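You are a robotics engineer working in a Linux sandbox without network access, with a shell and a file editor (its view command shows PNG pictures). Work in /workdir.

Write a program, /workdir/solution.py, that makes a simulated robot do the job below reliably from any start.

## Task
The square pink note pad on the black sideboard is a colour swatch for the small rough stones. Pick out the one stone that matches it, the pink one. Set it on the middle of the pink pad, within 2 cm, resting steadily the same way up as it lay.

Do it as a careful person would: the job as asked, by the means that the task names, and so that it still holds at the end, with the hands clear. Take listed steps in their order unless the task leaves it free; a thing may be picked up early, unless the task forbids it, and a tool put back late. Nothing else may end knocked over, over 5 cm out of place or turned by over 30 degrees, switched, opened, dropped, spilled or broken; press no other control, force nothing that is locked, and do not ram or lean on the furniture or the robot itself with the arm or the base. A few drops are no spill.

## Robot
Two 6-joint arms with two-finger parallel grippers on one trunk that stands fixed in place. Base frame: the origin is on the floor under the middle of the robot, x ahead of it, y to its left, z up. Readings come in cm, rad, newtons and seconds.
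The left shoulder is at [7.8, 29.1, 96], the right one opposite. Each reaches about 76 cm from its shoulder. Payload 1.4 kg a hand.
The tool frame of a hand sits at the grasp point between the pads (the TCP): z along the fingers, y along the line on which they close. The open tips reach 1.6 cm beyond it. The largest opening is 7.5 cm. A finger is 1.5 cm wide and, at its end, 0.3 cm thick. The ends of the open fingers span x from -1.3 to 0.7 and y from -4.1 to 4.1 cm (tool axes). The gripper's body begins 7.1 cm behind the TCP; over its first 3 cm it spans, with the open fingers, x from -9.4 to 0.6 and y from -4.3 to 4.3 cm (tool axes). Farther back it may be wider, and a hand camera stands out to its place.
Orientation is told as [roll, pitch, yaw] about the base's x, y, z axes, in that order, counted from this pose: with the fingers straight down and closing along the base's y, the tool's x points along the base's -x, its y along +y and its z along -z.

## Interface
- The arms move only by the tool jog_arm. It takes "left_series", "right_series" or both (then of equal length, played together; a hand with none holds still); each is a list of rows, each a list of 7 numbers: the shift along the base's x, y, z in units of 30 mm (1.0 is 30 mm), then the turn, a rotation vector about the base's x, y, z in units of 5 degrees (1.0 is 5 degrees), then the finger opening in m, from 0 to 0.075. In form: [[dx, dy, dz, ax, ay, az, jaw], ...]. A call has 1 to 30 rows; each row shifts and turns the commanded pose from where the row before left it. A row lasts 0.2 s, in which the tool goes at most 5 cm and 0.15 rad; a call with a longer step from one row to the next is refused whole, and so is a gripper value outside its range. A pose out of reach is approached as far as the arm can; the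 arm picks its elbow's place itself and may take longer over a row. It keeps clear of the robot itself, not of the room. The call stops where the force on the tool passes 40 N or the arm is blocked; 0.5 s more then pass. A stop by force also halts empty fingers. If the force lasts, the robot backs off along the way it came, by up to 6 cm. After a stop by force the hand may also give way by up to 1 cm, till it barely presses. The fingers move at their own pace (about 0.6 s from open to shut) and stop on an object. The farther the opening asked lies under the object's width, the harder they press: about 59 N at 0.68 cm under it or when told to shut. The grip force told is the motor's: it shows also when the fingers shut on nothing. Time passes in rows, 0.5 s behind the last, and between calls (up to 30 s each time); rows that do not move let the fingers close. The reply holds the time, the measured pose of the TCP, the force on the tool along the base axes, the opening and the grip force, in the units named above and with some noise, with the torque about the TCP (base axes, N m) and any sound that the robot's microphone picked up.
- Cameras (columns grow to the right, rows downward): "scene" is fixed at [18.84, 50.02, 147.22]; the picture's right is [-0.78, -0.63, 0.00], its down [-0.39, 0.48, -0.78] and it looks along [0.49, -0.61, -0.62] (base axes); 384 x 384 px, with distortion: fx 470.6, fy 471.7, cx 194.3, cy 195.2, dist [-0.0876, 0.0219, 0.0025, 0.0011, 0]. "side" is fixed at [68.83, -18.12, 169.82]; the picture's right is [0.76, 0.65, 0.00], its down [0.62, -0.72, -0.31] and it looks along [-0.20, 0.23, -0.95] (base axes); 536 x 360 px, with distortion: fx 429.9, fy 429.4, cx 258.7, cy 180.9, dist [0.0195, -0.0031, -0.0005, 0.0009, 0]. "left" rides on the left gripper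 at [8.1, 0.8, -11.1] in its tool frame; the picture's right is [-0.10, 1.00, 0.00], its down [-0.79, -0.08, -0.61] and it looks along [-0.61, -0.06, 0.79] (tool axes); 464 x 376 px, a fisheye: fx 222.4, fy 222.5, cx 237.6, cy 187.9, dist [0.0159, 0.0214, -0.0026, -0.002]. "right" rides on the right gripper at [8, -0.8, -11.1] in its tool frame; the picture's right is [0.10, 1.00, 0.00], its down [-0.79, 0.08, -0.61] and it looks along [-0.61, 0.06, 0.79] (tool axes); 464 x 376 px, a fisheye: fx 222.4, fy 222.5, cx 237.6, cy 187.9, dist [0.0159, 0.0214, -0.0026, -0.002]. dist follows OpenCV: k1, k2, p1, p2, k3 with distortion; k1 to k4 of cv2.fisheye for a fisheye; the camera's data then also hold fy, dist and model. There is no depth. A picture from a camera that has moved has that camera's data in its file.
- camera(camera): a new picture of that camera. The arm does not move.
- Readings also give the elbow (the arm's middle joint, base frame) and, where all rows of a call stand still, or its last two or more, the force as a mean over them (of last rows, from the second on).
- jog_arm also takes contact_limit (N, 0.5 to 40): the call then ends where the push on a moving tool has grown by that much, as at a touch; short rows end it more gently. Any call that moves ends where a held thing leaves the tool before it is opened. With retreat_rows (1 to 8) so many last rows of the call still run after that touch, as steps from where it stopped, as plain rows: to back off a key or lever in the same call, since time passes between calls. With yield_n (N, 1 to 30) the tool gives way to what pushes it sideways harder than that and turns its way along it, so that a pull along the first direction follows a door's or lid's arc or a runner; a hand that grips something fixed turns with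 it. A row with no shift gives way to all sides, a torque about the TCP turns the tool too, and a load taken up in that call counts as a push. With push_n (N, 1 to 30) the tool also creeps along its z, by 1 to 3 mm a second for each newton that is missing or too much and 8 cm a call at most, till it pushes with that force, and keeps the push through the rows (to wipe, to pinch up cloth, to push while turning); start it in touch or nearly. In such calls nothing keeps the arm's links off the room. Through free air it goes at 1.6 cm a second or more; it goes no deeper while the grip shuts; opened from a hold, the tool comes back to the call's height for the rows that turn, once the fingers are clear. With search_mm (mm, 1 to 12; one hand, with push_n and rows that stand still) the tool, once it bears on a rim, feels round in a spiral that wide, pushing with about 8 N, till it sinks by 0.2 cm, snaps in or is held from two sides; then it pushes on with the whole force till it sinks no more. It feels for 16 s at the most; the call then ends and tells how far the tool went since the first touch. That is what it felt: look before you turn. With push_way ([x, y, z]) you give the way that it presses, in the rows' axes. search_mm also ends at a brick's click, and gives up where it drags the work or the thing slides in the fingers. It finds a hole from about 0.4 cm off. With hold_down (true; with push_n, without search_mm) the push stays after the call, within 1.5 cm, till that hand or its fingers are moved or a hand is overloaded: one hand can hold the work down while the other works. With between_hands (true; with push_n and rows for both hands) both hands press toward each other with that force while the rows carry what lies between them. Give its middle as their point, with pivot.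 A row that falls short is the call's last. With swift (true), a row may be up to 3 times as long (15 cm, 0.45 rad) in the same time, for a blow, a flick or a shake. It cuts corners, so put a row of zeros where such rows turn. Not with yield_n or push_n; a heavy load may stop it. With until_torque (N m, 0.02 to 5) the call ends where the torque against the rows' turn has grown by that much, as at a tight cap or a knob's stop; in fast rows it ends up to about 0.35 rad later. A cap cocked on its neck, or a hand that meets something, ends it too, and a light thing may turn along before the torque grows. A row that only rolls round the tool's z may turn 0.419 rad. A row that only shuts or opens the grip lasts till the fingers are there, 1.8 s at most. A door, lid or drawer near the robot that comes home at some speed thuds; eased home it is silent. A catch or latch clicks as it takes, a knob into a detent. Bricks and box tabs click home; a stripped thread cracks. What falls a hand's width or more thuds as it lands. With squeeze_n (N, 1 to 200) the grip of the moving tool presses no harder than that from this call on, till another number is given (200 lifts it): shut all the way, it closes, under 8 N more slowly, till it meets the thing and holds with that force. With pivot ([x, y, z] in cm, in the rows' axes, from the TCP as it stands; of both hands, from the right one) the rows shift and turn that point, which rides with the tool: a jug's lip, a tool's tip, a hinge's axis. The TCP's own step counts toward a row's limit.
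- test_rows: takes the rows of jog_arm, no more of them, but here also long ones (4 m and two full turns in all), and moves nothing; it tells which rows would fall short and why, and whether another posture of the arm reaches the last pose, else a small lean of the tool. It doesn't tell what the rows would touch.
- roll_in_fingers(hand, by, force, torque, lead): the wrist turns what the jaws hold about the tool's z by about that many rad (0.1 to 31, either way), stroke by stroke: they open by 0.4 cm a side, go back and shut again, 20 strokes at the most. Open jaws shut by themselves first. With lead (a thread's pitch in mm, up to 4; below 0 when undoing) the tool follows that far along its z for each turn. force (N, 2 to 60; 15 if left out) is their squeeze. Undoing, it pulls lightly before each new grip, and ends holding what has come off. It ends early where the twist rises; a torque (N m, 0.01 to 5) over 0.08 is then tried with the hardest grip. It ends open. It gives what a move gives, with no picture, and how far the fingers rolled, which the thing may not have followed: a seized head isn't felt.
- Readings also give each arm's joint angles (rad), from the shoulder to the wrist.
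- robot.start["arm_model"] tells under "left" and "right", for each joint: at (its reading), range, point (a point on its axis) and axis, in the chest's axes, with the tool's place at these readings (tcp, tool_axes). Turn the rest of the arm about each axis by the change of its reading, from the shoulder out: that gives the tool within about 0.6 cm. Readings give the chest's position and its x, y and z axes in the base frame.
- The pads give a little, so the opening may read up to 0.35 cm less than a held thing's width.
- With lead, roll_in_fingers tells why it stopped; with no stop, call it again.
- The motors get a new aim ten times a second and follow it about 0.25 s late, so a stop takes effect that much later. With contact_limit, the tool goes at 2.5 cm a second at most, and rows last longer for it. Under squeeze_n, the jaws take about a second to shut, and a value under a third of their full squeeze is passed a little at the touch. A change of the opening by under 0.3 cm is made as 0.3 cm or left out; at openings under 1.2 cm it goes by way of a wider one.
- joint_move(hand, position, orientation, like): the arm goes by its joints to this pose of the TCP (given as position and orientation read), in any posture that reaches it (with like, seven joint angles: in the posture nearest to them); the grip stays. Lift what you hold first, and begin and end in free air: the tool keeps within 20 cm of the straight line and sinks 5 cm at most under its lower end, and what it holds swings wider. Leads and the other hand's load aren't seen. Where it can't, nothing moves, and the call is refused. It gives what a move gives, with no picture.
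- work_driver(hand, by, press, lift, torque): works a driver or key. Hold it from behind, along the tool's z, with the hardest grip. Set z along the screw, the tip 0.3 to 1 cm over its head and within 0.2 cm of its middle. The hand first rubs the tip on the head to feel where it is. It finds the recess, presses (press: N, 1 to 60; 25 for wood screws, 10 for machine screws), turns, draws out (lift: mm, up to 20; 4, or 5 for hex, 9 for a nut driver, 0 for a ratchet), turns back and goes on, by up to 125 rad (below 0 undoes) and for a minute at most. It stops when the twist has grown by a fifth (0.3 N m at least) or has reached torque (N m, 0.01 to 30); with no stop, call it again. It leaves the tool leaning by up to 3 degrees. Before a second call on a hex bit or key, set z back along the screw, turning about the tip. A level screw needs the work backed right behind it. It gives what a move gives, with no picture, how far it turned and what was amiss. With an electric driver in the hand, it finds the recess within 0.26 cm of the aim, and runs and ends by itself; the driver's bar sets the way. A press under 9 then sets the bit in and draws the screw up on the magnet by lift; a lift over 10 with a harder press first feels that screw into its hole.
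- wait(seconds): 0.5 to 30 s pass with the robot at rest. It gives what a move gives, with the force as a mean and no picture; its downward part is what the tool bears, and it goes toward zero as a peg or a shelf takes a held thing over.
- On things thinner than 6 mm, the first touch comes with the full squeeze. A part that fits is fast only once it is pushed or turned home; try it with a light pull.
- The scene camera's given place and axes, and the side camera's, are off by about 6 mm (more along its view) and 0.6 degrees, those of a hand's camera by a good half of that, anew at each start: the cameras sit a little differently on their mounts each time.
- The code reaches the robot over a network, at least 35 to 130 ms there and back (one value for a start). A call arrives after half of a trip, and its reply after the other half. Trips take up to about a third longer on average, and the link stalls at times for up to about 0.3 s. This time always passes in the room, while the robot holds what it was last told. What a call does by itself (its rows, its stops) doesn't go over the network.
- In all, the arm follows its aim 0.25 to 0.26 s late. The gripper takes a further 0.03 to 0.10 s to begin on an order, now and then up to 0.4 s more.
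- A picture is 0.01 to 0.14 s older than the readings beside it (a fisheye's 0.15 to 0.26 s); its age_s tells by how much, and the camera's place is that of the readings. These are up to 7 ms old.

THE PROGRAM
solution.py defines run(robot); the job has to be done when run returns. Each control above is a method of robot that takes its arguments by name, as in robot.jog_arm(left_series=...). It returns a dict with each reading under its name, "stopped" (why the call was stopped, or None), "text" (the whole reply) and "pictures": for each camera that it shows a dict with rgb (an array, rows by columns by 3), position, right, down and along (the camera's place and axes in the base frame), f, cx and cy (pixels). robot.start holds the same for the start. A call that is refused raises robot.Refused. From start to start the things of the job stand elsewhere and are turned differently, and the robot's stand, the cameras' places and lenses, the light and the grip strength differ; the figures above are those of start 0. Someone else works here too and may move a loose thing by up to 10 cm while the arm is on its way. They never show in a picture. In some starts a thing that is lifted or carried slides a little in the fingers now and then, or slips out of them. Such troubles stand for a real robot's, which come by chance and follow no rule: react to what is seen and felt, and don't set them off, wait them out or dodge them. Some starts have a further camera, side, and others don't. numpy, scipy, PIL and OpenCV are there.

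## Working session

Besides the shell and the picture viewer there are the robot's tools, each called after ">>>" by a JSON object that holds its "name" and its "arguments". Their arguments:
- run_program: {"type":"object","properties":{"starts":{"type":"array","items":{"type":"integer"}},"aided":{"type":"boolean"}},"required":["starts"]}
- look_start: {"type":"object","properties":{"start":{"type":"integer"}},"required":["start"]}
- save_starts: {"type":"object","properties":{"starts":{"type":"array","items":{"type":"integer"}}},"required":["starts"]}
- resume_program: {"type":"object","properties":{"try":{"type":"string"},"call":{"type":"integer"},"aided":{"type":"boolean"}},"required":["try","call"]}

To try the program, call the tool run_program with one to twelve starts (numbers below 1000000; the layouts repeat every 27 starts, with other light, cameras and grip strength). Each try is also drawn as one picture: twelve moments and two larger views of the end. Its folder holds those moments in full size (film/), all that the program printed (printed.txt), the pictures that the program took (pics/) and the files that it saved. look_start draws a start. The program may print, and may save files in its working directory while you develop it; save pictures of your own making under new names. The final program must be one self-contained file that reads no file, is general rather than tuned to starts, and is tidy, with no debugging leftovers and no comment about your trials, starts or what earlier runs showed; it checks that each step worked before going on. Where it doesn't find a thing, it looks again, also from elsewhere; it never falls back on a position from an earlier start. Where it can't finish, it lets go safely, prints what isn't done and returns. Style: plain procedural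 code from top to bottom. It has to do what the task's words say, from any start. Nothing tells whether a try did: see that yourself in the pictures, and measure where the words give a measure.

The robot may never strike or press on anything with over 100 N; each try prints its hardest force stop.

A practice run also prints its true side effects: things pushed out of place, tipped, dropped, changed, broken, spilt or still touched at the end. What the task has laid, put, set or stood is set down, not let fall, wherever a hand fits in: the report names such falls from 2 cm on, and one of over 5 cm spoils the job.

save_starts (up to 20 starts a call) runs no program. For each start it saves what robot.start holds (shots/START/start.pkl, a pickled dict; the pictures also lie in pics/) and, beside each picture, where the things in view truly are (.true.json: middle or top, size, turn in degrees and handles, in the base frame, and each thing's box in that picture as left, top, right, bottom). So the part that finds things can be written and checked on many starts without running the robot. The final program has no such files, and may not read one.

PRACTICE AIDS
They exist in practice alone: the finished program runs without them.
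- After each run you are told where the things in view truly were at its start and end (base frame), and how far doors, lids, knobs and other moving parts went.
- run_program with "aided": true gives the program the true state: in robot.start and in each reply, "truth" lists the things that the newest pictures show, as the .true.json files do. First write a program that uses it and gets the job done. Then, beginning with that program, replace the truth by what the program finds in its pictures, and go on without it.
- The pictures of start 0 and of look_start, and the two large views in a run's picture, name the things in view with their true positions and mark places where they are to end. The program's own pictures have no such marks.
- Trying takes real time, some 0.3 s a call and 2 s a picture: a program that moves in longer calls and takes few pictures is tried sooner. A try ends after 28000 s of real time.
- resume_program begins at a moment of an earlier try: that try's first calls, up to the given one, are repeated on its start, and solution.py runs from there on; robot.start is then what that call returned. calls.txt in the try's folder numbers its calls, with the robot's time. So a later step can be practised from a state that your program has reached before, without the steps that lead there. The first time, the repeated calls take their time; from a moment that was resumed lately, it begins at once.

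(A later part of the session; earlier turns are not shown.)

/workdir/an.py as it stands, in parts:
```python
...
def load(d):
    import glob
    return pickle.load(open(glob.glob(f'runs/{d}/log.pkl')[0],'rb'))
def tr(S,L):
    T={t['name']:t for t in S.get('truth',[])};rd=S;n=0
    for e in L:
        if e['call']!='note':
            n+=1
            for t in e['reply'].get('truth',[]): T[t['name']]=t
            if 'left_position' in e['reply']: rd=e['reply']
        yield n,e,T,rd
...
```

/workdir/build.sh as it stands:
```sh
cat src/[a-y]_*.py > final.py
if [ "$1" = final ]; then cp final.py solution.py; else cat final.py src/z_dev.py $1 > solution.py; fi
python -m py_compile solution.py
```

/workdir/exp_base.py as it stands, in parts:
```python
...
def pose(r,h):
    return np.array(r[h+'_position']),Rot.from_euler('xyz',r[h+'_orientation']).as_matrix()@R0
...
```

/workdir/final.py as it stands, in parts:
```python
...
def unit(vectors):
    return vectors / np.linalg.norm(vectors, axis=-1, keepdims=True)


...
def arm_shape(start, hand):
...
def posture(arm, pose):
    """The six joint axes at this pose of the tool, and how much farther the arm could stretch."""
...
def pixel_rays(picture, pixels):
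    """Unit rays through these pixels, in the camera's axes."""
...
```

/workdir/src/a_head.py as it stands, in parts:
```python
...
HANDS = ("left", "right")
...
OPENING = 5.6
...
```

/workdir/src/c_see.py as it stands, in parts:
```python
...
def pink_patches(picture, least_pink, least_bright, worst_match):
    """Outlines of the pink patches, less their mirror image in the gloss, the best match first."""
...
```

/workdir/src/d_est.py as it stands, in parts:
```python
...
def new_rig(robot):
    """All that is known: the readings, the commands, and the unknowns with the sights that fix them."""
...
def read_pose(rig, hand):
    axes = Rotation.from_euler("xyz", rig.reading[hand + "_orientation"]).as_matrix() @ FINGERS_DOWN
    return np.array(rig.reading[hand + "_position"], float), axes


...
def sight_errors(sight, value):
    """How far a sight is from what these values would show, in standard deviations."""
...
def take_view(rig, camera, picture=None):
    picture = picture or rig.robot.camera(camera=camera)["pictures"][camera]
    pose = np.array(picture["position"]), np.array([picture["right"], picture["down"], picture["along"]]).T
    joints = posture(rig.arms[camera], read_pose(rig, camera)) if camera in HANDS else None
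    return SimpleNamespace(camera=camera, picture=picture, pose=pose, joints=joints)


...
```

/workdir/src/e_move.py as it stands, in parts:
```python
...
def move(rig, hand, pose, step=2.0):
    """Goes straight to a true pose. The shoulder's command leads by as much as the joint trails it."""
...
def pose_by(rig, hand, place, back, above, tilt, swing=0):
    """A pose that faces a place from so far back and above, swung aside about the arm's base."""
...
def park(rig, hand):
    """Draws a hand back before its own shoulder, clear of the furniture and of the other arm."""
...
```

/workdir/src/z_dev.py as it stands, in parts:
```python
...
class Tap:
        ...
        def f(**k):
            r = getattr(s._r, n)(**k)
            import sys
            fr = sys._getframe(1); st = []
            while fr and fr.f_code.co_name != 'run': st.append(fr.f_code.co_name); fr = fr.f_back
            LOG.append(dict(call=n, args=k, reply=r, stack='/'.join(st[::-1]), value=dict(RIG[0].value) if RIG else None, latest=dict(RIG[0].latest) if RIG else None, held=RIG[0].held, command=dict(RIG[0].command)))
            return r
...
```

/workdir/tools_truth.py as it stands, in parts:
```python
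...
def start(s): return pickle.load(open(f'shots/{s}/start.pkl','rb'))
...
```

View /workdir/v/a.png

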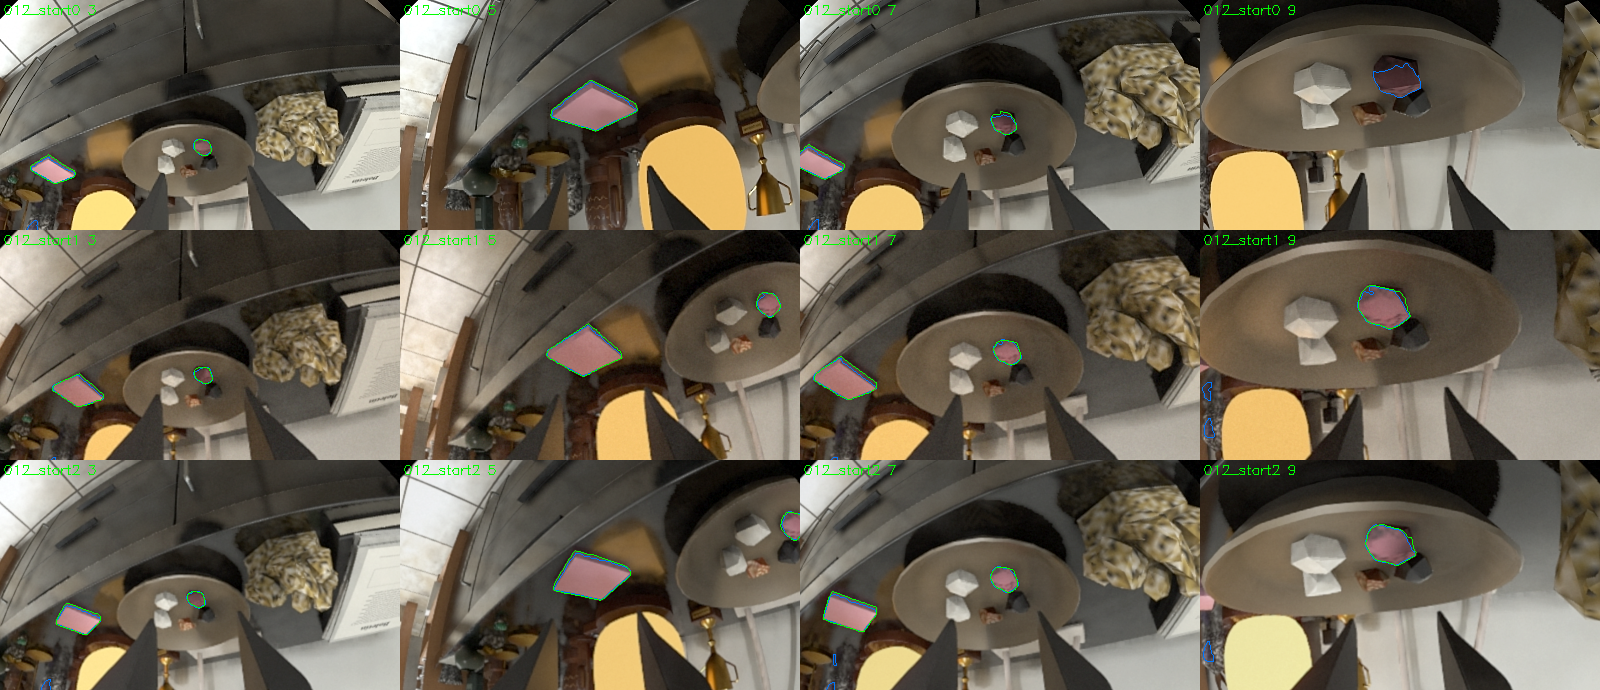

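```bash
cd /workdir && cat > ref.py <<'E'
from an import *
def sights_of(S,L,hi=999,cams=('left','scene')):
    """all sights, with the truth at that time"""
    out=[];pics=[(0,c,S['pictures'][c],S,{t['name']:t for t in S['truth']}) for c in cams if c not in HANDS]
    pics+=[(n,e['args']['camera'],e['reply']['pictures'][e['args']['camera']],rd,dict(T)) for n,e,T,rd in tr(S,L) if e['call']=='camera' and n<=hi and e['args']['camera'] in cams]
    rig=new_rig(SimpleNamespace(start=S))
    for n,c,p,rd,T in pics:
        rig.reading=rd;v=take_view(rig,c,p);v.n=n;v.rd=rd
        for name,tn,f,lim in(('stone','rhodonite stone',stone_shape,(.26,.3,.9)),('pad','sticky notes',pad_shape,(.18,.5,.9))):
            if tn not in T: continue
            t=T[tn];X=np.array(t['centre']) if name=='stone' else np.r_[t['centre'][:2],t['centre'][2]+.5,np.radians(t['yaw']),7.6]
            for px in pink_patches(p,*lim):
                rays=pixel_rays(p,px);d=unit(X[:3]-v.pose[0])@v.pose[1]
                if unit(rays.mean(0))@d<np.cos(.16): continue
                s=f(rays,v.pose,v.pose[0][2]+np.linalg.norm(X[:3]-v.pose[0])*(v.pose[1]@unit(rays.mean(0)))[2])
                if s: s.view=v;s.key=(name,n);s.true=X;s.px=px;out.append(s);break
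    return rig,out
def aided(rig,ss):
    keys=list(rig.prior);D=np.hstack([rig.prior[k][1] for k in keys])
    def val(x):
        v=dict(zip(keys,(x*D).reshape(-1,6)));v.update({s.key:s.true for s in ss});return v
    r=least_squares(lambda x:np.concatenate([x]+[sight_errors(s,val(x)) for s in ss]),np.zeros(len(D)),loss='soft_l1')
    return val(r.x)
if __name__=='__main__':
  for d in sys.argv[1:]:
    S,L=load(d);rig,ss=sights_of(S,L,30);v=aided(rig,ss)
    print(d,'dq',np.degrees(v['left joints']),'mount',np.degrees(v['left'][:3]),v['left'][3:])
    for s in ss[:12]: print('  ',s.key,s.view.camera,sight_errors(s,v))
E
python ref.py 012_start1 012_start2; python - <<'E'
import sys;sys.path.insert(0,'/workdir');sys.argv=['x']
import os;os.chdir('/workdir')
from an import *
S,L=load('012_start2');arm=arm_shape(S,'left')
for n,e,T,rd in tr(S,L):
    if e['call']=='jog_arm' and (n in(10,24,36,37,38,39,28,15)):
        rig=SimpleNamespace(reading=rd);p=read_pose(rig,'left')
        print(n,p[0],rd['left_joint angles'],'slack meas %.2f cmd %.2f'%(posture(arm,p).slack,posture(arm,e['command']['left']).slack),[l for l in rd['text'].split('\n') if 'reach' in l],len(e['args']['left_series']))
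print(arm)
E
```

```text
012_start1 dq [-0.0  0.4 -0.7  3.9 -0.1  1.8] mount [0.0 0.0 0.0] [ 0.0 -0.1  0.0]
   ('stone', 0) scene [-0.2  0.2 -0.0]
   ('pad', 0) scene [ 0.8  0.7  0.5 -0.3 -0.3 -0.2  0.0  0.4  0.7]
   ('stone', 3) left [-0.5  2.0  0.4]
   ('pad', 3) left [-3.6 -1.7 -0.4  0.4  1.6  2.1  2.8  3.1  2.6]
   ('stone', 5) left [-1.1 -0.4  0.9]
   ('pad', 5) left [-3.7 -4.0 -3.9 -3.5 -2.1 -1.4  0.5  2.4  3.9]
   ('stone', 7) left [-3.7  0.7  0.3]
   ('pad', 7) left [-0.0  0.8  0.9  0.8  0.2 -0.2 -0.3 -0.5 -0.6]
   ('stone', 9) left [0.3 1.3 0.7]
   ('stone', 22) left [-3.4 -1.4 -0.4]
   ('pad', 22) left [ 0.6  1.0  0.3 -0.4 -1.3 -1.5 -1.7 -1.3 -0.9]
   ('stone', 24) left [-0.1  1.2  0.7]
012_start2 dq [ 0.6  0.1 -0.2  1.7  0.0  0.8] mount [ 0.0  0.0 -0.0] [ 0.0  0.1 -0.1]
   ('stone', 0) scene [-0.4  0.1  0.0]
   ('pad', 0) scene [ 0.4  0.2 -0.1  0.1  0.1 -0.2 -0.2 -0.1  0.1]
   ('stone', 3) left [-0.3  0.6  0.1]
   ('pad', 3) left [-0.4  0.3  0.4  0.2 -0.4  0.2  0.4  0.0  0.2]
   ('stone', 5) left [0.1 0.3 0.1]
   ('pad', 5) left [-0.9 -1.8 -2.4 -2.7 -2.0 -1.3 -0.3  0.9  2.0]
   ('stone', 7) left [-2.2  1.6  0.5]
   ('pad', 7) left [ 0.4  0.9  1.1  0.9 -0.4 -0.1 -0.5 -1.2 -1.2]
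   ('stone', 9) left [-1.8  0.3  0.0]
   ('stone', 21) left [-0.4  1.2  0.4]
   ('pad', 21) left [-1.1 -0.3 -0.1  0.0 -0.7  0.5  0.7  0.1  0.8]
   ('stone', 23) left [0.2 0.2 0.1]
10 [66.1 10.6 86.0] [0.312, 0.874, 0.0, 1.351, -0.079, 1.58, 0.01] slack meas 7.73 cmd 7.77 [] 9
15 [66.7 10.8 85.4] [0.309, 0.894, 0.0, 1.377, -0.166, 1.583, 0.009] slack meas 8.09 cmd 8.10 [] 4
24 [66.0 10.8 86.1] [0.311, 0.871, 0.0, 1.353, -0.073, 1.58, 0.007] slack meas 7.76 cmd 7.86 [] 9
28 [66.2 10.6 85.0] [0.314, 0.892, 0.0, 1.37, -0.129, 1.581, 0.007] slack meas 8.04 cmd 8.16 [] 4
36 [ 61.4 -14.3  89.2] [0.675, 1.367, 0.0, 0.281, 0.473, 1.578, 0.014] slack meas -0.00 cmd -0.75 ['left hand out of reach, approached as far as the arm can: row 24 (row 24: the arm is stretched; short by 0.6 cm and 0.0 rad)'] 28
37 [ 61.4 -14.3  89.2] [0.675, 1.37, 0.0, 0.274, 0.476, 1.578, 0.012] slack meas 0.00 cmd -1.49 ['left hand out of reach, approached as far as the arm can: row 1 (row 1: the arm is stretched; short by 0.9 cm and 0.0 rad)'] 5
38 [ 62.0 -13.5  88.8] [0.661, 1.368, 0.0, 0.29, 0.468, 1.578, 0.009] slack meas -0.01 cmd -2.25 ['left hand out of reach, approached as far as the arm can: row 1 (row 1: the arm is stretched; short by 0.6 cm and 0.017 rad)'] 5
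39 [ 61.4 -14.2  88.9] [0.674, 1.367, 0.0, 0.284, 0.476, 1.58, 0.01] slack meas 0.00 cmd -3.11 ['left hand out of reach, approached as far as the arm can: row 2 (row 2: the arm is stretched; short by 1.1 cm and 0.0 rad)'] 8
namespace(base=array([ 6.0, 30.0, 96.0]), shoulder=np.float64(2.0033971549705267), upper=np.float64(26.39728016680991), fore=np.float64(25.228575566754934), wrist=np.float64(7.401977679169466), cross=array([ -4.4,  -0.0, -16.6]))
```

```bash
cd /workdir && cat > x1.py <<'E'

def _run(robot):
    rig=new_rig(robot);T={t['name']:t for t in robot.start['truth']}
    st=np.array(T['rhodonite stone']['centre']);pad=np.array(T['sticky notes']['centre'])+[0,0,.5]
    h='left';park(rig,'right');rig.jaw[h]=OPENING
    for X,*s in [(st,17,17,30),(pad,11,12,35),(pad,11,12,35,-10),(pad,11,12,35),(st,8,12,30,12),(st,8,12,30),(st,8,14,30,-6),(st,8,12,30),(st,0,8,50,10),(st,0,8,50),(st,2,12,40,10),(pad,3,8,55),(pad,3,8,55,-8),(st,12,16,15,10),(st,0,8,50)]:
        move(rig,h,pose_by(rig,h,X,*s));take_view(rig,h)
    take_view(rig,'scene')
E
sh build.sh x1.py
```

```text
(no output)
```

>>> {"name": "run_program", "arguments": {"starts": [1,2,31,36,41,49,54,75], "aided": true}}

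```text
start 1: the program ran to its end; ended at 43 s after 32 calls; force stops 0; side effects: none; picture: runs/013_start1/film.png
truly, at the start (base frame, cm): rhodonite stone middle [66.4, 11.1, 83.5], turned -144.0 degrees; sticky notes middle [60.0, -12.9, 82.5], turned 85.0 degrees; coral piece middle [63.4, 26.3, 86.8], turned -90.0 degrees
truly, at the end (base frame, cm): rhodonite stone middle [66.4, 11.1, 83.5], turned -144.0 degrees; sticky notes middle [60.0, -12.9, 82.5], turned 85.0 degrees; stone dish middle [69.0, 7.5, 83.9], turned -90.0 degrees; obsidian stone middle [71.6, 11.1, 83.6], turned 144.0 degrees; quartz stone middle [64.7, 6.1, 83.5], turned -72.0 degrees; quartz stone middle [69.0, 3.0, 83.7], turned 0.0 degrees; agate stone middle [73.3, 6.1, 83.4], turned 72.0 degrees; coral piece middle [63.4, 26.3, 86.8], turned -90.0 degrees; ornament stand middle [88.0, 10.0, 97.4], turned -90.0 degrees; brass trophy middle [85.0, -5.0, 89.8], turned -80.0 degrees; salt lamp middle [76.0, -17.5, 92.2], turned -90.0 degrees; pile of bulletins middle [73.9, 46.2, 86.3], turned -93.0 degrees; document folder middle [74.0, 46.0, 83.7], turned -88.0 degrees; salt lamp cord middle [91.9, -17.0, 83.1]; malachite stone middle [59.5, -35.0, 82.9], turned -90.0 degrees; table flag middle [66.5, -40.7, 105.5], turned 40.0 degrees
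truly, parts that move: black sideboard top drawer slides from 0 (shut) to 280 (open) mm: 0 at the start, 0 to 0 on the way, 0 at the end

start 2: the program ran to its end; ended at 41 s after 32 calls; force stops 0; side effects: none; picture: runs/013_start2/film.png
truly, at the start (base frame, cm): rhodonite stone middle [66.4, 11.1, 83.5], turned -144.0 degrees; sticky notes middle [61.9, -13.7, 82.5], turned -160.0 degrees; malachite stone middle [59.5, -35.0, 82.9], turned -90.0 degrees; coral piece middle [63.4, 26.3, 86.8], turned -90.0 degrees; quartz stone middle [64.7, 6.1, 83.5], turned -72.0 degrees
truly, at the end (base frame, cm): rhodonite stone middle [66.4, 11.1, 83.5], turned -144.0 degrees; sticky notes middle [61.9, -13.7, 82.5], turned -160.0 degrees; stone dish middle [69.0, 7.5, 83.9], turned -90.0 degrees; quartz stone middle [64.7, 6.1, 83.5], turned -72.0 degrees; obsidian stone middle [71.6, 11.1, 83.6], turned 144.0 degrees; quartz stone middle [69.0, 3.0, 83.7], turned 0.0 degrees; agate stone middle [73.3, 6.1, 83.4], turned 72.0 degrees; coral piece middle [63.4, 26.3, 86.8], turned -90.0 degrees; ornament stand middle [88.0, 10.0, 97.4], turned -90.0 degrees; brass trophy middle [85.0, -5.0, 89.8], turned -80.0 degrees; salt lamp middle [76.0, -17.5, 92.2], turned -90.0 degrees; pile of bulletins middle [73.9, 46.1, 86.3], turned -93.0 degrees; document folder middle [74.0, 46.0, 83.7], turned -88.0 degrees; salt lamp switch middle [76.7, -25.2, 85.4], turned to 50.0 degrees (shut 0.0, open 50.0); salt lamp cord middle [91.9, -17.0, 83.1]; malachite stone middle [59.5, -35.0, 82.9], turned -90.0 degrees
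truly, parts that move: salt lamp switch turns from 0 (shut) to 50 (open) degrees: 50 at the start, 50 to 50 on the way, 50 at the end; black sideboard top drawer slides from 0 (shut) to 280 (open) mm: 0 at the start, 0 to 0 on the way, 0 at the end

start 31: the program ran to its end; ended at 39 s after 32 calls; force stops 0; side effects: none; picture: runs/013_start31/film.png
truly, at the start (base frame, cm): rhodonite stone middle [66.4, 16.1, 83.5], turned -144.0 degrees; sticky notes middle [60.9, -6.7, 82.5], turned 158.0 degrees; coral piece middle [63.4, 31.3, 86.8], turned -90.0 degrees; quartz stone middle [64.7, 11.1, 83.5], turned -72.0 degrees; malachite stone middle [59.5, -30.0, 82.9], turned -90.0 degrees; stone dish middle [69.0, 12.5, 83.9], turned -90.0 degrees; quartz stone middle [69.0, 8.0, 83.7], turned 0.0 degrees
truly, at the end (base frame, cm): rhodonite stone middle [66.4, 16.1, 83.5], turned -144.0 degrees; sticky notes middle [60.9, -6.7, 82.5], turned 158.0 degrees; stone dish middle [69.0, 12.5, 83.9], turned -90.0 degrees; quartz stone middle [64.7, 11.1, 83.5], turned -72.0 degrees; obsidian stone middle [71.6, 16.1, 83.6], turned 144.0 degrees; quartz stone middle [69.0, 8.0, 83.7], turned 0.0 degrees; agate stone middle [73.3, 11.1, 83.4], turned 72.0 degrees; coral piece middle [63.4, 31.3, 86.8], turned -90.0 degrees; ornament stand middle [88.0, 15.0, 97.4], turned -90.0 degrees; brass trophy middle [85.0, 0.0, 89.8], turned -80.0 degrees; salt lamp middle [76.0, -12.5, 92.2], turned -90.0 degrees; pile of bulletins middle [73.9, 51.1, 86.3], turned -93.0 degrees; document folder middle [74.0, 51.0, 83.7], turned -88.0 degrees; salt lamp cord middle [91.9, -12.0, 83.1]; malachite stone middle [59.5, -30.0, 82.9], turned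 -90.0 degrees; table flag middle [66.5, -35.7, 105.5], turned 40.0 degrees
truly, parts that move: black sideboard top drawer slides from 0 (shut) to 280 (open) mm: 0 at the start, 0 to 0 on the way, 0 at the end

start 36: the program ran to its end; ended at 41 s after 32 calls; force stops 0; side effects: none; picture: runs/013_start36/film.png
truly, at the start (base frame, cm): rhodonite stone middle [66.4, 11.1, 83.5], turned -144.0 degrees; sticky notes middle [59.8, -17.3, 82.5], turned -148.0 degrees; coral piece middle [63.4, 26.3, 86.8], turned -90.0 degrees; quartz stone middle [64.7, 6.1, 83.5], turned -72.0 degrees; malachite stone middle [59.5, -35.0, 82.9], turned -90.0 degrees; stone dish middle [69.0, 7.5, 83.9], turned -90.0 degrees; quartz stone middle [69.0, 3.0, 83.7], turned 0.0 degrees
truly, at the end (base frame, cm): rhodonite stone middle [66.4, 11.1, 83.5], turned -144.0 degrees; sticky notes middle [59.8, -17.3, 82.5], turned -148.0 degrees; stone dish middle [69.0, 7.5, 83.9], turned -90.0 degrees; quartz stone middle [64.7, 6.1, 83.5], turned -72.0 degrees; obsidian stone middle [71.6, 11.1, 83.6], turned 144.0 degrees; quartz stone middle [69.0, 3.0, 83.7], turned 0.0 degrees; agate stone middle [73.3, 6.1, 83.4], turned 72.0 degrees; coral piece middle [63.4, 26.3, 86.8], turned -90.0 degrees; ornament stand middle [88.0, 10.0, 97.4], turned -90.0 degrees; brass trophy middle [85.0, -5.0, 89.8], turned -80.0 degrees; salt lamp middle [76.0, -17.5, 92.2], turned -90.0 degrees; pile of bulletins middle [73.9, 46.1, 86.3], turned -93.0 degrees; document folder middle [74.0, 46.0, 83.7], turned -88.0 degrees; salt lamp switch middle [76.7, -25.2, 85.4], turned to 50.0 degrees (shut 0.0, open 50.0); salt lamp cord middle [91.9, -17.0, 83.1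]; malachite stone middle [59.5, -35.0, 82.9], turned -90.0 degrees
truly, parts that move: salt lamp switch turns from 0 (shut) to 50 (open) degrees: 50 at the start, 50 to 50 on the way, 50 at the end; black sideboard top drawer slides from 0 (shut) to 280 (open) mm: 0 at the start, 0 to 0 on the way, 0 at the end

start 41: the program ran to its end; ended at 41 s after 32 calls; force stops 0; side effects: none; picture: runs/013_start41/film.png
truly, at the start (base frame, cm): rhodonite stone middle [61.4, 11.1, 83.5], turned -144.0 degrees; sticky notes middle [57.5, -11.1, 82.5], turned 61.0 degrees; coral piece middle [58.4, 26.3, 86.8], turned -90.0 degrees; quartz stone middle [59.7, 6.1, 83.5], turned -72.0 degrees; stone dish middle [64.0, 7.5, 83.9], turned -90.0 degrees; quartz stone middle [64.0, 3.0, 83.7], turned 0.0 degrees; obsidian stone middle [66.6, 11.1, 83.6], turned 144.0 degrees; malachite stone middle [54.5, -35.0, 82.9], turned -90.0 degrees; agate stone middle [68.3, 6.1, 83.4], turned 72.0 degrees
truly, at the end (base frame, cm): rhodonite stone middle [61.4, 11.1, 83.5], turned -144.0 degrees; sticky notes middle [57.5, -11.1, 82.5], turned 61.0 degrees; quartz stone middle [59.7, 6.1, 83.5], turned -72.0 degrees; stone dish middle [64.0, 7.5, 83.9], turned -90.0 degrees; obsidian stone middle [66.6, 11.1, 83.6], turned 144.0 degrees; quartz stone middle [64.0, 3.0, 83.7], turned 0.0 degrees; agate stone middle [68.3, 6.1, 83.4], turned 72.0 degrees; coral piece middle [58.4, 26.3, 86.8], turned -90.0 degrees; ornament stand middle [83.0, 10.0, 97.4], turned -90.0 degrees; brass trophy middle [80.0, -5.0, 89.8], turned -80.0 degrees; salt lamp middle [71.0, -17.5, 92.2], turned -90.0 degrees; malachite stone middle [54.5, -35.0,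 82.9], turned -90.0 degrees; pile of bulletins middle [68.9, 46.2, 86.3], turned -93.0 degrees; document folder middle [69.0, 46.0, 83.7], turned -88.0 degrees; table flag middle [61.5, -40.7, 105.5], turned 40.0 degrees; salt lamp cord middle [86.9, -17.0, 83.1]
truly, parts that move: black sideboard top drawer slides from 0 (shut) to 280 (open) mm: 0 at the start, 0 to 0 on the way, 0 at the end

start 49: the program ran to its end; ended at 41 s after 32 calls; force stops 0; side effects: none; picture: runs/013_start49/film.png
truly, at the start (base frame, cm): rhodonite stone middle [61.4, 16.1, 83.5], turned -144.0 degrees; sticky notes middle [55.3, -14.3, 82.5], turned -125.0 degrees; quartz stone middle [59.7, 11.1, 83.5], turned -72.0 degrees; coral piece middle [58.4, 31.3, 86.8], turned -90.0 degrees; stone dish middle [64.0, 12.5, 83.9], turned -90.0 degrees; quartz stone middle [64.0, 8.0, 83.7], turned 0.0 degrees; obsidian stone middle [66.6, 16.1, 83.6], turned 144.0 degrees; malachite stone middle [54.5, -30.0, 82.9], turned -90.0 degrees; agate stone middle [68.3, 11.1, 83.4], turned 72.0 degrees
truly, at the end (base frame, cm): rhodonite stone middle [61.4, 16.1, 83.5], turned -144.0 degrees; sticky notes middle [55.3, -14.3, 82.5], turned -125.0 degrees; stone dish middle [64.0, 12.5, 83.9], turned -90.0 degrees; obsidian stone middle [66.6, 16.1, 83.6], turned 144.0 degrees; quartz stone middle [59.7, 11.1, 83.5], turned -72.0 degrees; quartz stone middle [64.0, 8.0, 83.7], turned 0.0 degrees; agate stone middle [68.3, 11.1, 83.4], turned 72.0 degrees; coral piece middle [58.4, 31.3, 86.8], turned -90.0 degrees; ornament stand middle [83.0, 15.0, 97.4], turned -90.0 degrees; brass trophy middle [80.0, 0.0, 89.8], turned -80.0 degrees; salt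 lamp middle [71.0, -12.5, 92.2], turned -90.0 degrees; malachite stone middle [54.5, -30.0, 82.9], turned -90.0 degrees; pile of bulletins middle [68.9, 51.2, 86.3], turned -93.0 degrees; document folder middle [69.0, 51.0, 83.7], turned -88.0 degrees; table flag middle [61.5, -35.7, 105.5], turned 40.0 degrees; salt lamp cord middle [86.9, -12.0, 83.1]
truly, parts that move: black sideboard top drawer slides from 0 (shut) to 280 (open) mm: 0 at the start, 0 to 0 on the way, 0 at the end; salt lamp switch turns from 0 (shut) to 50 (open) degrees: 50 at the start, 50 to 50 on the way, 50 at the end

start 54: the program ran to its end; ended at 43 s after 32 calls; force stops 0; side effects: none; picture: runs/013_start54/film.png
truly, at the start (base frame, cm): rhodonite stone middle [66.4, 16.1, 83.5], turned -144.0 degrees; sticky notes middle [62.3, -16.8, 82.5], turned -86.0 degrees; malachite stone middle [59.5, -30.0, 82.9], turned -90.0 degrees; coral piece middle [63.4, 31.3, 86.8], turned -90.0 degrees; table flag middle [66.5, -35.7, 105.5], turned 40.0 degrees
truly, at the end (base frame, cm): rhodonite stone middle [66.4, 16.1, 83.5], turned -144.0 degrees; sticky notes middle [62.3, -16.8, 82.5], turned -86.0 degrees; stone dish middle [69.0, 12.5, 83.9], turned -90.0 degrees; quartz stone middle [64.7, 11.1, 83.5], turned -72.0 degrees; obsidian stone middle [71.6, 16.1, 83.6], turned 144.0 degrees; quartz stone middle [69.0, 8.0, 83.7], turned 0.0 degrees; agate stone middle [73.3, 11.1, 83.4], turned 72.0 degrees; coral piece middle [63.4, 31.3, 86.8], turned -90.0 degrees; ornament stand middle [88.0, 15.0, 97.4], turned -90.0 degrees; brass trophy middle [85.0, 0.0, 89.8], turned -80.0 degrees; salt lamp middle [76.0, -12.5, 92.2], turned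 -90.0 degrees; pile of bulletins middle [73.9, 51.1, 86.3], turned -93.0 degrees; document folder middle [74.0, 51.0, 83.7], turned -88.0 degrees; salt lamp switch middle [76.7, -20.2, 85.4], turned to 50.0 degrees (shut 0.0, open 50.0); salt lamp cord middle [91.9, -12.0, 83.1]; malachite stone middle [59.5, -30.0, 82.9], turned -90.0 degrees
truly, parts that move: salt lamp switch turns from 0 (shut) to 50 (open) degrees: 50 at the start, 50 to 50 on the way, 50 at the end; black sideboard top drawer slides from 0 (shut) to 280 (open) mm: 0 at the start, 0 to 0 on the way, 0 at the end

start 75: the program ran to its end; ended at 44 s after 32 calls; force stops 0; side effects: none; picture: runs/013_start75/film.png
truly, at the start (base frame, cm): rhodonite stone middle [61.4, 11.1, 83.5], turned -144.0 degrees; sticky notes middle [55.3, -22.2, 82.5], turned 35.0 degrees; malachite stone middle [54.5, -35.0, 82.9], turned -90.0 degrees; coral piece middle [58.4, 26.3, 86.8], turned -90.0 degrees; table flag middle [61.5, -40.7, 105.5], turned 40.0 degrees; pile of bulletins middle [68.9, 46.1, 86.3], turned -93.0 degrees; quartz stone middle [59.7, 6.1, 83.5], turned -72.0 degrees; salt lamp middle [71.0, -17.5, 92.2], turned -90.0 degrees; document folder middle [69.0, 46.0, 83.7], turned -88.0 degrees
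truly, at the end (base frame, cm): rhodonite stone middle [61.4, 11.1, 83.5], turned -144.0 degrees; sticky notes middle [55.3, -22.2, 82.5], turned 35.0 degrees; quartz stone middle [59.7, 6.1, 83.5], turned -72.0 degrees; stone dish middle [64.0, 7.5, 83.9], turned -90.0 degrees; obsidian stone middle [66.6, 11.1, 83.6], turned 144.0 degrees; quartz stone middle [64.0, 3.0, 83.7], turned 0.0 degrees; agate stone middle [68.3, 6.1, 83.4], turned 72.0 degrees; coral piece middle [58.4, 26.3, 86.8], turned -90.0 degrees; ornament stand middle [83.0, 10.0, 97.4], turned -90.0 degrees; brass trophy middle [80.0, -5.0, 89.8], turned -80.0 degrees; salt lamp middle [71.0, -17.5, 92.2], turned -90.0 degrees; malachite stone middle [54.5, -35.0, 82.9], turned -90.0 degrees; pile of bulletins middle [68.9, 46.1, 86.3], turned -93.0 degrees; document folder middle [69.0, 46.0, 83.7], turned -88.0 degrees; table flag middle [61.5, -40.7, 105.5], turned 40.0 degrees; salt lamp cord middle [86.9, -17.0, 83.1]
truly, parts that move: black sideboard top drawer slides from 0 (shut) to 280 (open) mm: 0 at the start, 0 to 0 on the way, 0 at the end; salt lamp switch turns from 0 (shut) to 50 (open) degrees: 50 at the start, 50 to 50 on the way, 50 at the end
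```

```bash
cd /workdir && cat > play.py <<'E'
from ref import *
import glob
np.set_printoptions(precision=2)
def states(S,L,width=.5):
    q=np.array(S['left_joint angles'])[[0,1,3,4,5,6]];s=np.zeros(6);out={}
    for n,e,T,rd in tr(S,L):
        q2=np.array(rd['left_joint angles'])[[0,1,3,4,5,6]];s=np.clip(s+np.degrees(q2-q)/width,-1,1);q=q2;out[n]=s*[-1,1,1,1,1,1]
    return out
def fitplay(rig,ss,st,mask,jit=None):
    keys=['scene','left','left joints'];D=np.hstack([rig.prior[k][1] for k in keys]);ns=sorted({s.view.n for s in ss if s.view.joints})
    def errs(x):
        v=dict(zip(keys,(x[:18]*D).reshape(-1,6)));v.update({s.key:s.true+(np.r_[x[24:27]*.1] if s.key[0]=='stone' else np.r_[0,0,0,0,x[27]*.2]) for s in ss});b=v['left joints'];o=[]
        for s in ss:
            if s.view.joints:
                v['left joints']=b+np.radians(x[18:24]*mask)*st[s.view.n]
                if jit is not None: i=28+6*ns.index(s.view.n);v['left joints']=v['left joints']+np.radians(x[i:i+6]*jit)
            o.append(sight_errors(s,v))
        return o
    r=least_squares(lambda x:np.concatenate([x]+errs(x)),np.zeros(28+(6*len(ns) if jit is not None else 0)),loss='soft_l1')
    return r,errs(r.x),D
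if __name__=='__main__':
  for f in sorted(glob.glob('runs/013*')):
    d=f[5:];S,L=load(d);rig,ss=sights_of(S,L);st=states(S,L)
    for mask in(np.zeros(6),np.array([.5,0,0,0,0,0]),np.ones(6)*.5):
        r,E,D=fitplay(rig,ss,st,mask)
        es=np.concatenate([e for e,s in zip(E,ss) if s.key[0]=='stone']);ep=np.concatenate([e for e,s in zip(E,ss) if s.key[0]=='pad'])
        print(d,len(ss),'stone rms %.2f pad rms %.2f'%((es@es/len(es)*1.5)**.5,np.std(ep)),'play',r.x[18:24]*mask,'dq',np.degrees(r.x[12:18]*D[12:]),'side %.2f'%(r.x[27]*.2))
E
python play.py
```

```text
013_start1 29 stone rms 1.43 pad rms 2.00 play [-0.00  0.00 -0.00 -0.00  0.00 -0.00] dq [ 1.04  2.72 -4.52  6.39  1.46  2.39] side 0.01
013_start1 29 stone rms 1.20 pad rms 2.11 play [-0.16 -0.00 -0.00  0.00  0.00 -0.00] dq [ 0.92  2.87 -4.72  6.38  1.52  2.37] side -0.03
013_start1 29 stone rms 1.20 pad rms 2.15 play [-0.15  0.01  0.00  0.12 -0.24 -0.03] dq [ 0.91  2.27 -3.36  5.38  1.41  2.37] side -0.04
013_start2 30 stone rms 0.81 pad rms 1.06 play [-0.00  0.00  0.00  0.00 -0.00  0.00] dq [ 0.80  0.36 -0.25  1.49  0.47  0.74] side 0.00
013_start2 30 stone rms 0.53 pad rms 1.02 play [-0.15  0.00  0.00 -0.00  0.00  0.00] dq [ 0.67  0.37 -0.10  1.33  0.56  0.69] side -0.05
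013_start2 30 stone rms 0.55 pad rms 0.98 play [-0.15  0.05 -0.00  0.01  0.11  0.15] dq [ 0.69  0.37 -0.15  1.34  0.60  0.68] side -0.05
013_start31 31 stone rms 1.29 pad rms 0.89 play [-0.00 -0.00  0.00  0.00  0.00  0.00] dq [ 0.91  1.00 -0.98  3.01 -0.95 -2.34] side 0.04
013_start31 31 stone rms 0.94 pad rms 0.75 play [-0.16  0.00  0.00  0.00  0.00 -0.00] dq [ 0.44  1.60 -1.85  3.45 -1.15 -2.71] side -0.00
013_start31 31 stone rms 0.97 pad rms 0.74 play [-0.15 -0.06  0.03  0.09  0.23  0.17] dq [ 0.49  1.00 -0.93  3.16 -1.06 -2.62] side 0.01
013_start36 27 stone rms 0.73 pad rms 0.66 play [-0.00 -0.00  0.00  0.00 -0.00  0.00] dq [ 0.54  0.46 -0.14 -0.58  1.42  0.04] side -0.06
013_start36 27 stone rms 0.44 pad rms 0.38 play [-0.15  0.00 -0.00 -0.00  0.00  0.00] dq [ 0.32  0.50 -0.01 -0.81  1.26 -0.17] side -0.09
013_start36 27 stone rms 0.42 pad rms 0.38 play [-0.14 -0.02 -0.03  0.01  0.02  0.12] dq [ 0.32  0.49  0.01 -0.82  1.25 -0.08] side -0.08
013_start41 30 stone rms 0.97 pad rms 0.66 play [-0.00  0.00 -0.00  0.00 -0.00  0.00] dq [-0.26  0.02  0.05 -1.85 -0.36 -2.98] side -0.19
013_start41 30 stone rms 0.97 pad rms 0.43 play [-0.12 -0.00 -0.00  0.00 -0.00 -0.00] dq [-0.43  0.09  0.12 -1.97 -0.49 -3.13] side -0.23
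013_start41 30 stone rms 0.93 pad rms 0.34 play [-0.13 -0.07 -0.08  0.01 -0.17 -0.17] dq [-0.38  0.24  0.29 -2.37 -0.53 -3.14] side -0.24
013_start49 28 stone rms 0.69 pad rms 0.75 play [-0.00 -0.00 -0.00  0.00  0.00 -0.00] dq [ 0.58  0.61 -0.05  0.71  0.17  5.49] side -0.02
013_start49 28 stone rms 0.59 pad rms 0.63 play [-0.14  0.00  0.00 -0.00  0.00 -0.00] dq [0.37 0.66 0.02 0.51 0.09 5.33] side -0.05
013_start49 28 stone rms 0.53 pad rms 0.56 play [-0.15  0.03  0.00 -0.12 -0.27 -0.18] dq [ 0.39  0.69 -0.09  0.56  0.20  5.36] side -0.07
013_start54 27 stone rms 0.93 pad rms 1.12 play [ 0.00 -0.00 -0.00  0.00 -0.00  0.00] dq [ 0.61  1.80 -1.95  3.10  0.32 -1.22] side -0.14
013_start54 27 stone rms 0.66 pad rms 0.57 play [-0.23 -0.00  0.00 -0.00 -0.00 -0.00] dq [ 0.44  1.32 -0.52  1.96  0.43 -1.45] side -0.22
013_start54 27 stone rms 0.56 pad rms 0.51 play [-0.24 -0.08 -0.11 -0.09 -0.20  0.11] dq [ 0.35  1.40 -0.71  1.99  0.21 -1.49] side -0.22
013_start75 26 stone rms 0.68 pad rms 0.59 play [-0.00  0.00  0.00  0.00 -0.00  0.00] dq [ 0.05  0.50 -0.76 -0.63  0.40 -0.09] side -0.09
013_start75 26 stone rms 0.34 pad rms 0.41 play [-0.12  0.00  0.00  0.00 -0.00  0.00] dq [-0.02  0.33 -0.09 -1.22  0.60 -0.14] side -0.15
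013_start75 26 stone rms 0.30 pad rms 0.40 play [-0.13 -0.02 -0.01 -0.02 -0.04 -0.32] dq [-0.03  0.32 -0.06 -1.27  0.58  0.14] side -0.15
```

```bash
cd /workdir && cat > play2.py <<'E'
from play import *
S,L=load('013_start1');rig,ss=sights_of(S,L);st=states(S,L)
r,E,D=fitplay(rig,ss,st,np.array([.5,0,0,0,0,0]))
np.set_printoptions(precision=1)
for s,e in zip(ss,E): print(s.key,s.px.mean(0),e,np.degrees(s.view.rd['left_joint angles'])[[0,1,3,4]])
E
python play2.py
```

```text
('stone', 0) [115.0 181.3] [-0.5  0.8 -0.1] [-32.3   4.9  92.7  82.0]
('pad', 0) [183.0 146.5] [1.2 1.3 1.2 0.3 0.2 0.1 0.1 0.2 0.2] [-32.3   4.9  92.7  82.0]
('stone', 3) [242.8 149.6] [2.3 0.5 0.0] [17.1 24.9 71.7 54.4]
('pad', 3) [117.1 164.9] [-2.2 -1.4 -1.1 -1.1  0.0  0.4  1.9  2.3  1.8] [17.1 24.9 71.7 54.4]
('stone', 5) [428.5  89.7] [ 0.8  0.8 -0.5] [38.2 52.7 39.8 52.5]
('pad', 5) [231.9 141.1] [-1.2 -0.6 -0.5 -0.0  0.6  0.4  0.8  0.7  0.4] [38.2 52.7 39.8 52.5]
('stone', 7) [350.5 104.1] [-1.0 -0.5  0.3] [28.5 52.8 39.4 52.8]
('pad', 7) [154.6 147.4] [ 0.5  1.0  1.0  0.3 -0.2 -0.4 -0.5 -0.6 -0.6] [28.5 52.8 39.4 52.8]
('stone', 9) [431.2  89.4] [ 0.2  0.2 -0.1] [38.4 54.0 37.3 54.0]
('pad', 9) [235.0 142.2] [ 0.2  0.6  0.3 -0.2 -0.3 -0.5 -0.4 -0.6 -0.8] [38.4 54.0 37.3 54.0]
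('stone', 11) [351.4 125.1] [-0.2 -0.3  0.0] [29.6 51.2 40.2 58.8]
('pad', 11) [166.9 164.8] [-1.0 -0.4 -0.0 -0.6 -0.1 -0.2  6.1 11.6  9.8] [29.6 51.2 40.2 58.8]
('stone', 13) [244.9 140.0] [-0.7  0.3  0.1] [17.5 51.4 39.4 59.8]
('pad', 13) [ 87.1 165.0] [-0.6 -0.1 -0.4 -0.6 -0.0 -0.1  0.4  0.4  0.0] [17.5 51.4 39.4 59.8]
('stone', 15) [194.4 132.3] [-1.8  0.2 -0.3] [11.4 51.7 34.7 63.0]
('pad', 15) [ 54.7 150.6] [ 0.2  0.9  0.6  0.2  0.3 -0.0 -0.9 -1.0 -1.4] [11.4 51.7 34.7 63.0]
('stone', 17) [242.7 140.1] [-1.6  0.5  0.2] [17.4 51.1 40.1 59.2]
('pad', 17) [ 85.0 163.5] [ 0.2  0.8  0.5  0.1 -0.2 -0.3 -0.3 -0.6 -1.0] [17.4 51.1 40.1 59.2]
('stone', 19) [369.2  82.9] [ 0.1 -0.3 -0.2] [27.2 51.1 57.9 21.4]
('pad', 19) [102.8 134.5] [-0.9 -0.6 -0.3 -0.0  0.0  0.1  0.6  0.3 -0.1] [27.2 51.1 57.9 21.4]
('stone', 21) [227.7  91.0] [1.0 1.4 0.7] [17.5 51.2 57.8 21.1]
('stone', 23) [351.0  76.9] [-3.4 -1.9  0.9] [27.4 55.9 36.5 46.1]
('pad', 23) [130.2 126.4] [ 2.5  2.7  2.2  1.1 -0.1 -1.6 -2.9 -3.8 -4.2] [27.4 55.9 36.5 46.1]
('pad', 25) [215.8 102.8] [-0.5 -0.5 -0.5 -0.9 -0.8 -0.5 -0.2 -0.0  0.1] [38.3 55.2 54.1 15.8]
('pad', 27) [121.6 123.6] [-0.9 -0.7 -0.3 -0.1 -0.1 -0.0  0.4  0.4  0.3] [30.6 55.1 55.7 14.5]
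('stone', 29) [322.9 134.5] [-1.4 -0.3  0.5] [27.6 48.8 33.0 73.3]
('pad', 29) [170.1 167.5] [ 1.1  1.4  1.0 -0.1 -0.1 -0.7  4.2 10.1  8.5] [27.6 48.8 33.0 73.3]
('stone', 31) [228.8  88.4] [0.9 1.6 0.8] [17.6 50.9 58.0 21.0]
('stone', 32) [115.0 181.2] [-0.5  0.8 -0.1] [17.6 50.9 58.0 21.0]
```

```bash
cd /workdir && cat > play3.py <<'E'
from play import *
np.set_printoptions(precision=2)
def clean(ss):
    o=[]
    for s in ss:
        if s.view.joints:
            u,v=s.px.T
            if ((v>160+np.maximum(0,np.maximum(190-u,u-310))*.9)).any(): continue
        o.append(s)
    return o
if __name__=='__main__':
  for f in sorted(glob.glob('runs/013*'))[:4]:
    d=f[5:];S,L=load(d);rig,ss=sights_of(S,L);st=states(S,L);ss=clean(ss)
    jit=np.array([.3,0,0,0,0,0])
    r,E,D=fitplay(rig,ss,st,np.zeros(6),jit)
    es=np.concatenate([e for e,s in zip(E,ss) if s.key[0]=='stone']);ep=np.concatenate([e for e,s in zip(E,ss) if s.key[0]=='pad'])
    print(d,len(ss),'stone rms %.2f pad rms %.2f'%((es@es/len(es)*1.5)**.5,np.std(ep)),'dq',np.degrees(r.x[12:18]*D[12:]),'side %.2f'%(r.x[27]*.2))
    ns=sorted({s.view.n for s in ss if s.view.joints});V={s.view.n:s.view for s in ss}
    print('  jit  ',r.x[28::6]*.3);print('  state',np.array([st[n][0] for n in ns]))
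    def mv(v):
        p,R=read_pose(SimpleNamespace(reading=v.rd),'left');return (v.pose[0]-p)@R
    m=np.array([mv(V[n]) for n in ns]);print('  moved',np.linalg.norm(m-np.median(m,0),axis=1))
E
python play3.py
```

```text
013_start1 25 stone rms 0.87 pad rms 0.45 dq [ 0.50  2.25 -2.79  4.69  1.18  1.96] side -0.13
  jit   [ 0.43  0.40 -0.17  0.31 -0.07 -0.25 -0.63 -0.11  0.37  0.00 -0.26  0.60  0.18 -0.27 -0.01]
  state [-1.00 -1.00  1.00 -1.00  1.00  1.00  1.00 -1.00 -1.00  1.00 -1.00 -1.00  1.00  1.00  1.00]
  moved [0.02 0.03 0.04 0.02 0.02 0.04 0.02 0.04 0.02 0.02 0.05 0.03 0.03 0.01 0.02]
013_start2 28 stone rms 0.42 pad rms 0.31 dq [ 0.73  0.41 -0.08  1.34  0.72  0.82] side -0.08
  jit   [ 0.21  0.31 -0.23  0.29 -0.05 -0.07 -0.18  0.16  0.18 -0.14 -0.02  0.25 -0.13 -0.03 -0.16]
  state [-1.00 -1.00  1.00 -1.00  1.00  1.00  1.00 -1.00 -1.00  1.00 -1.00 -1.00  1.00  1.00  1.00]
  moved [0.02 0.02 0.03 0.01 0.05 0.02 0.02 0.01 0.03 0.05 0.02 0.04 0.02 0.01 0.04]
013_start31 28 stone rms 0.91 pad rms 0.46 dq [ 0.71  1.36 -0.91  2.48 -0.69 -2.11] side -0.12
  jit   [-0.03  0.49 -0.03  0.45 -0.02 -0.12 -0.31  0.08  0.13 -0.35  0.12  0.26 -0.15  0.25 -0.34]
  state [ 1.00 -1.00  1.00 -1.00  1.00  1.00  1.00 -1.00 -1.00  1.00 -1.00 -1.00  1.00  1.00  1.00]
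  moved [0.01 0.03 0.02 0.03 0.02 0.02 0.04 0.03 0.03 0.03 0.03 0.02 0.03 0.03 0.03]
013_start36 27 stone rms 0.41 pad rms 0.37 dq [ 0.33  0.50  0.02 -0.84  1.36 -0.10] side -0.10
  jit   [-0.09  0.24 -0.11  0.21 -0.09 -0.06 -0.10  0.15  0.18 -0.09  0.13  0.17 -0.14 -0.06 -0.09]
  state [ 1.00 -1.00  1.00 -1.00  1.00  1.00  1.00 -1.00 -1.00  1.00 -1.00 -1.00  1.00  1.00  1.00]
  moved [0.01 0.02 0.02 0.01 0.03 0.04 0.02 0.04 0.05 0.03 0.00 0.04 0.06 0.02 0.02]
```

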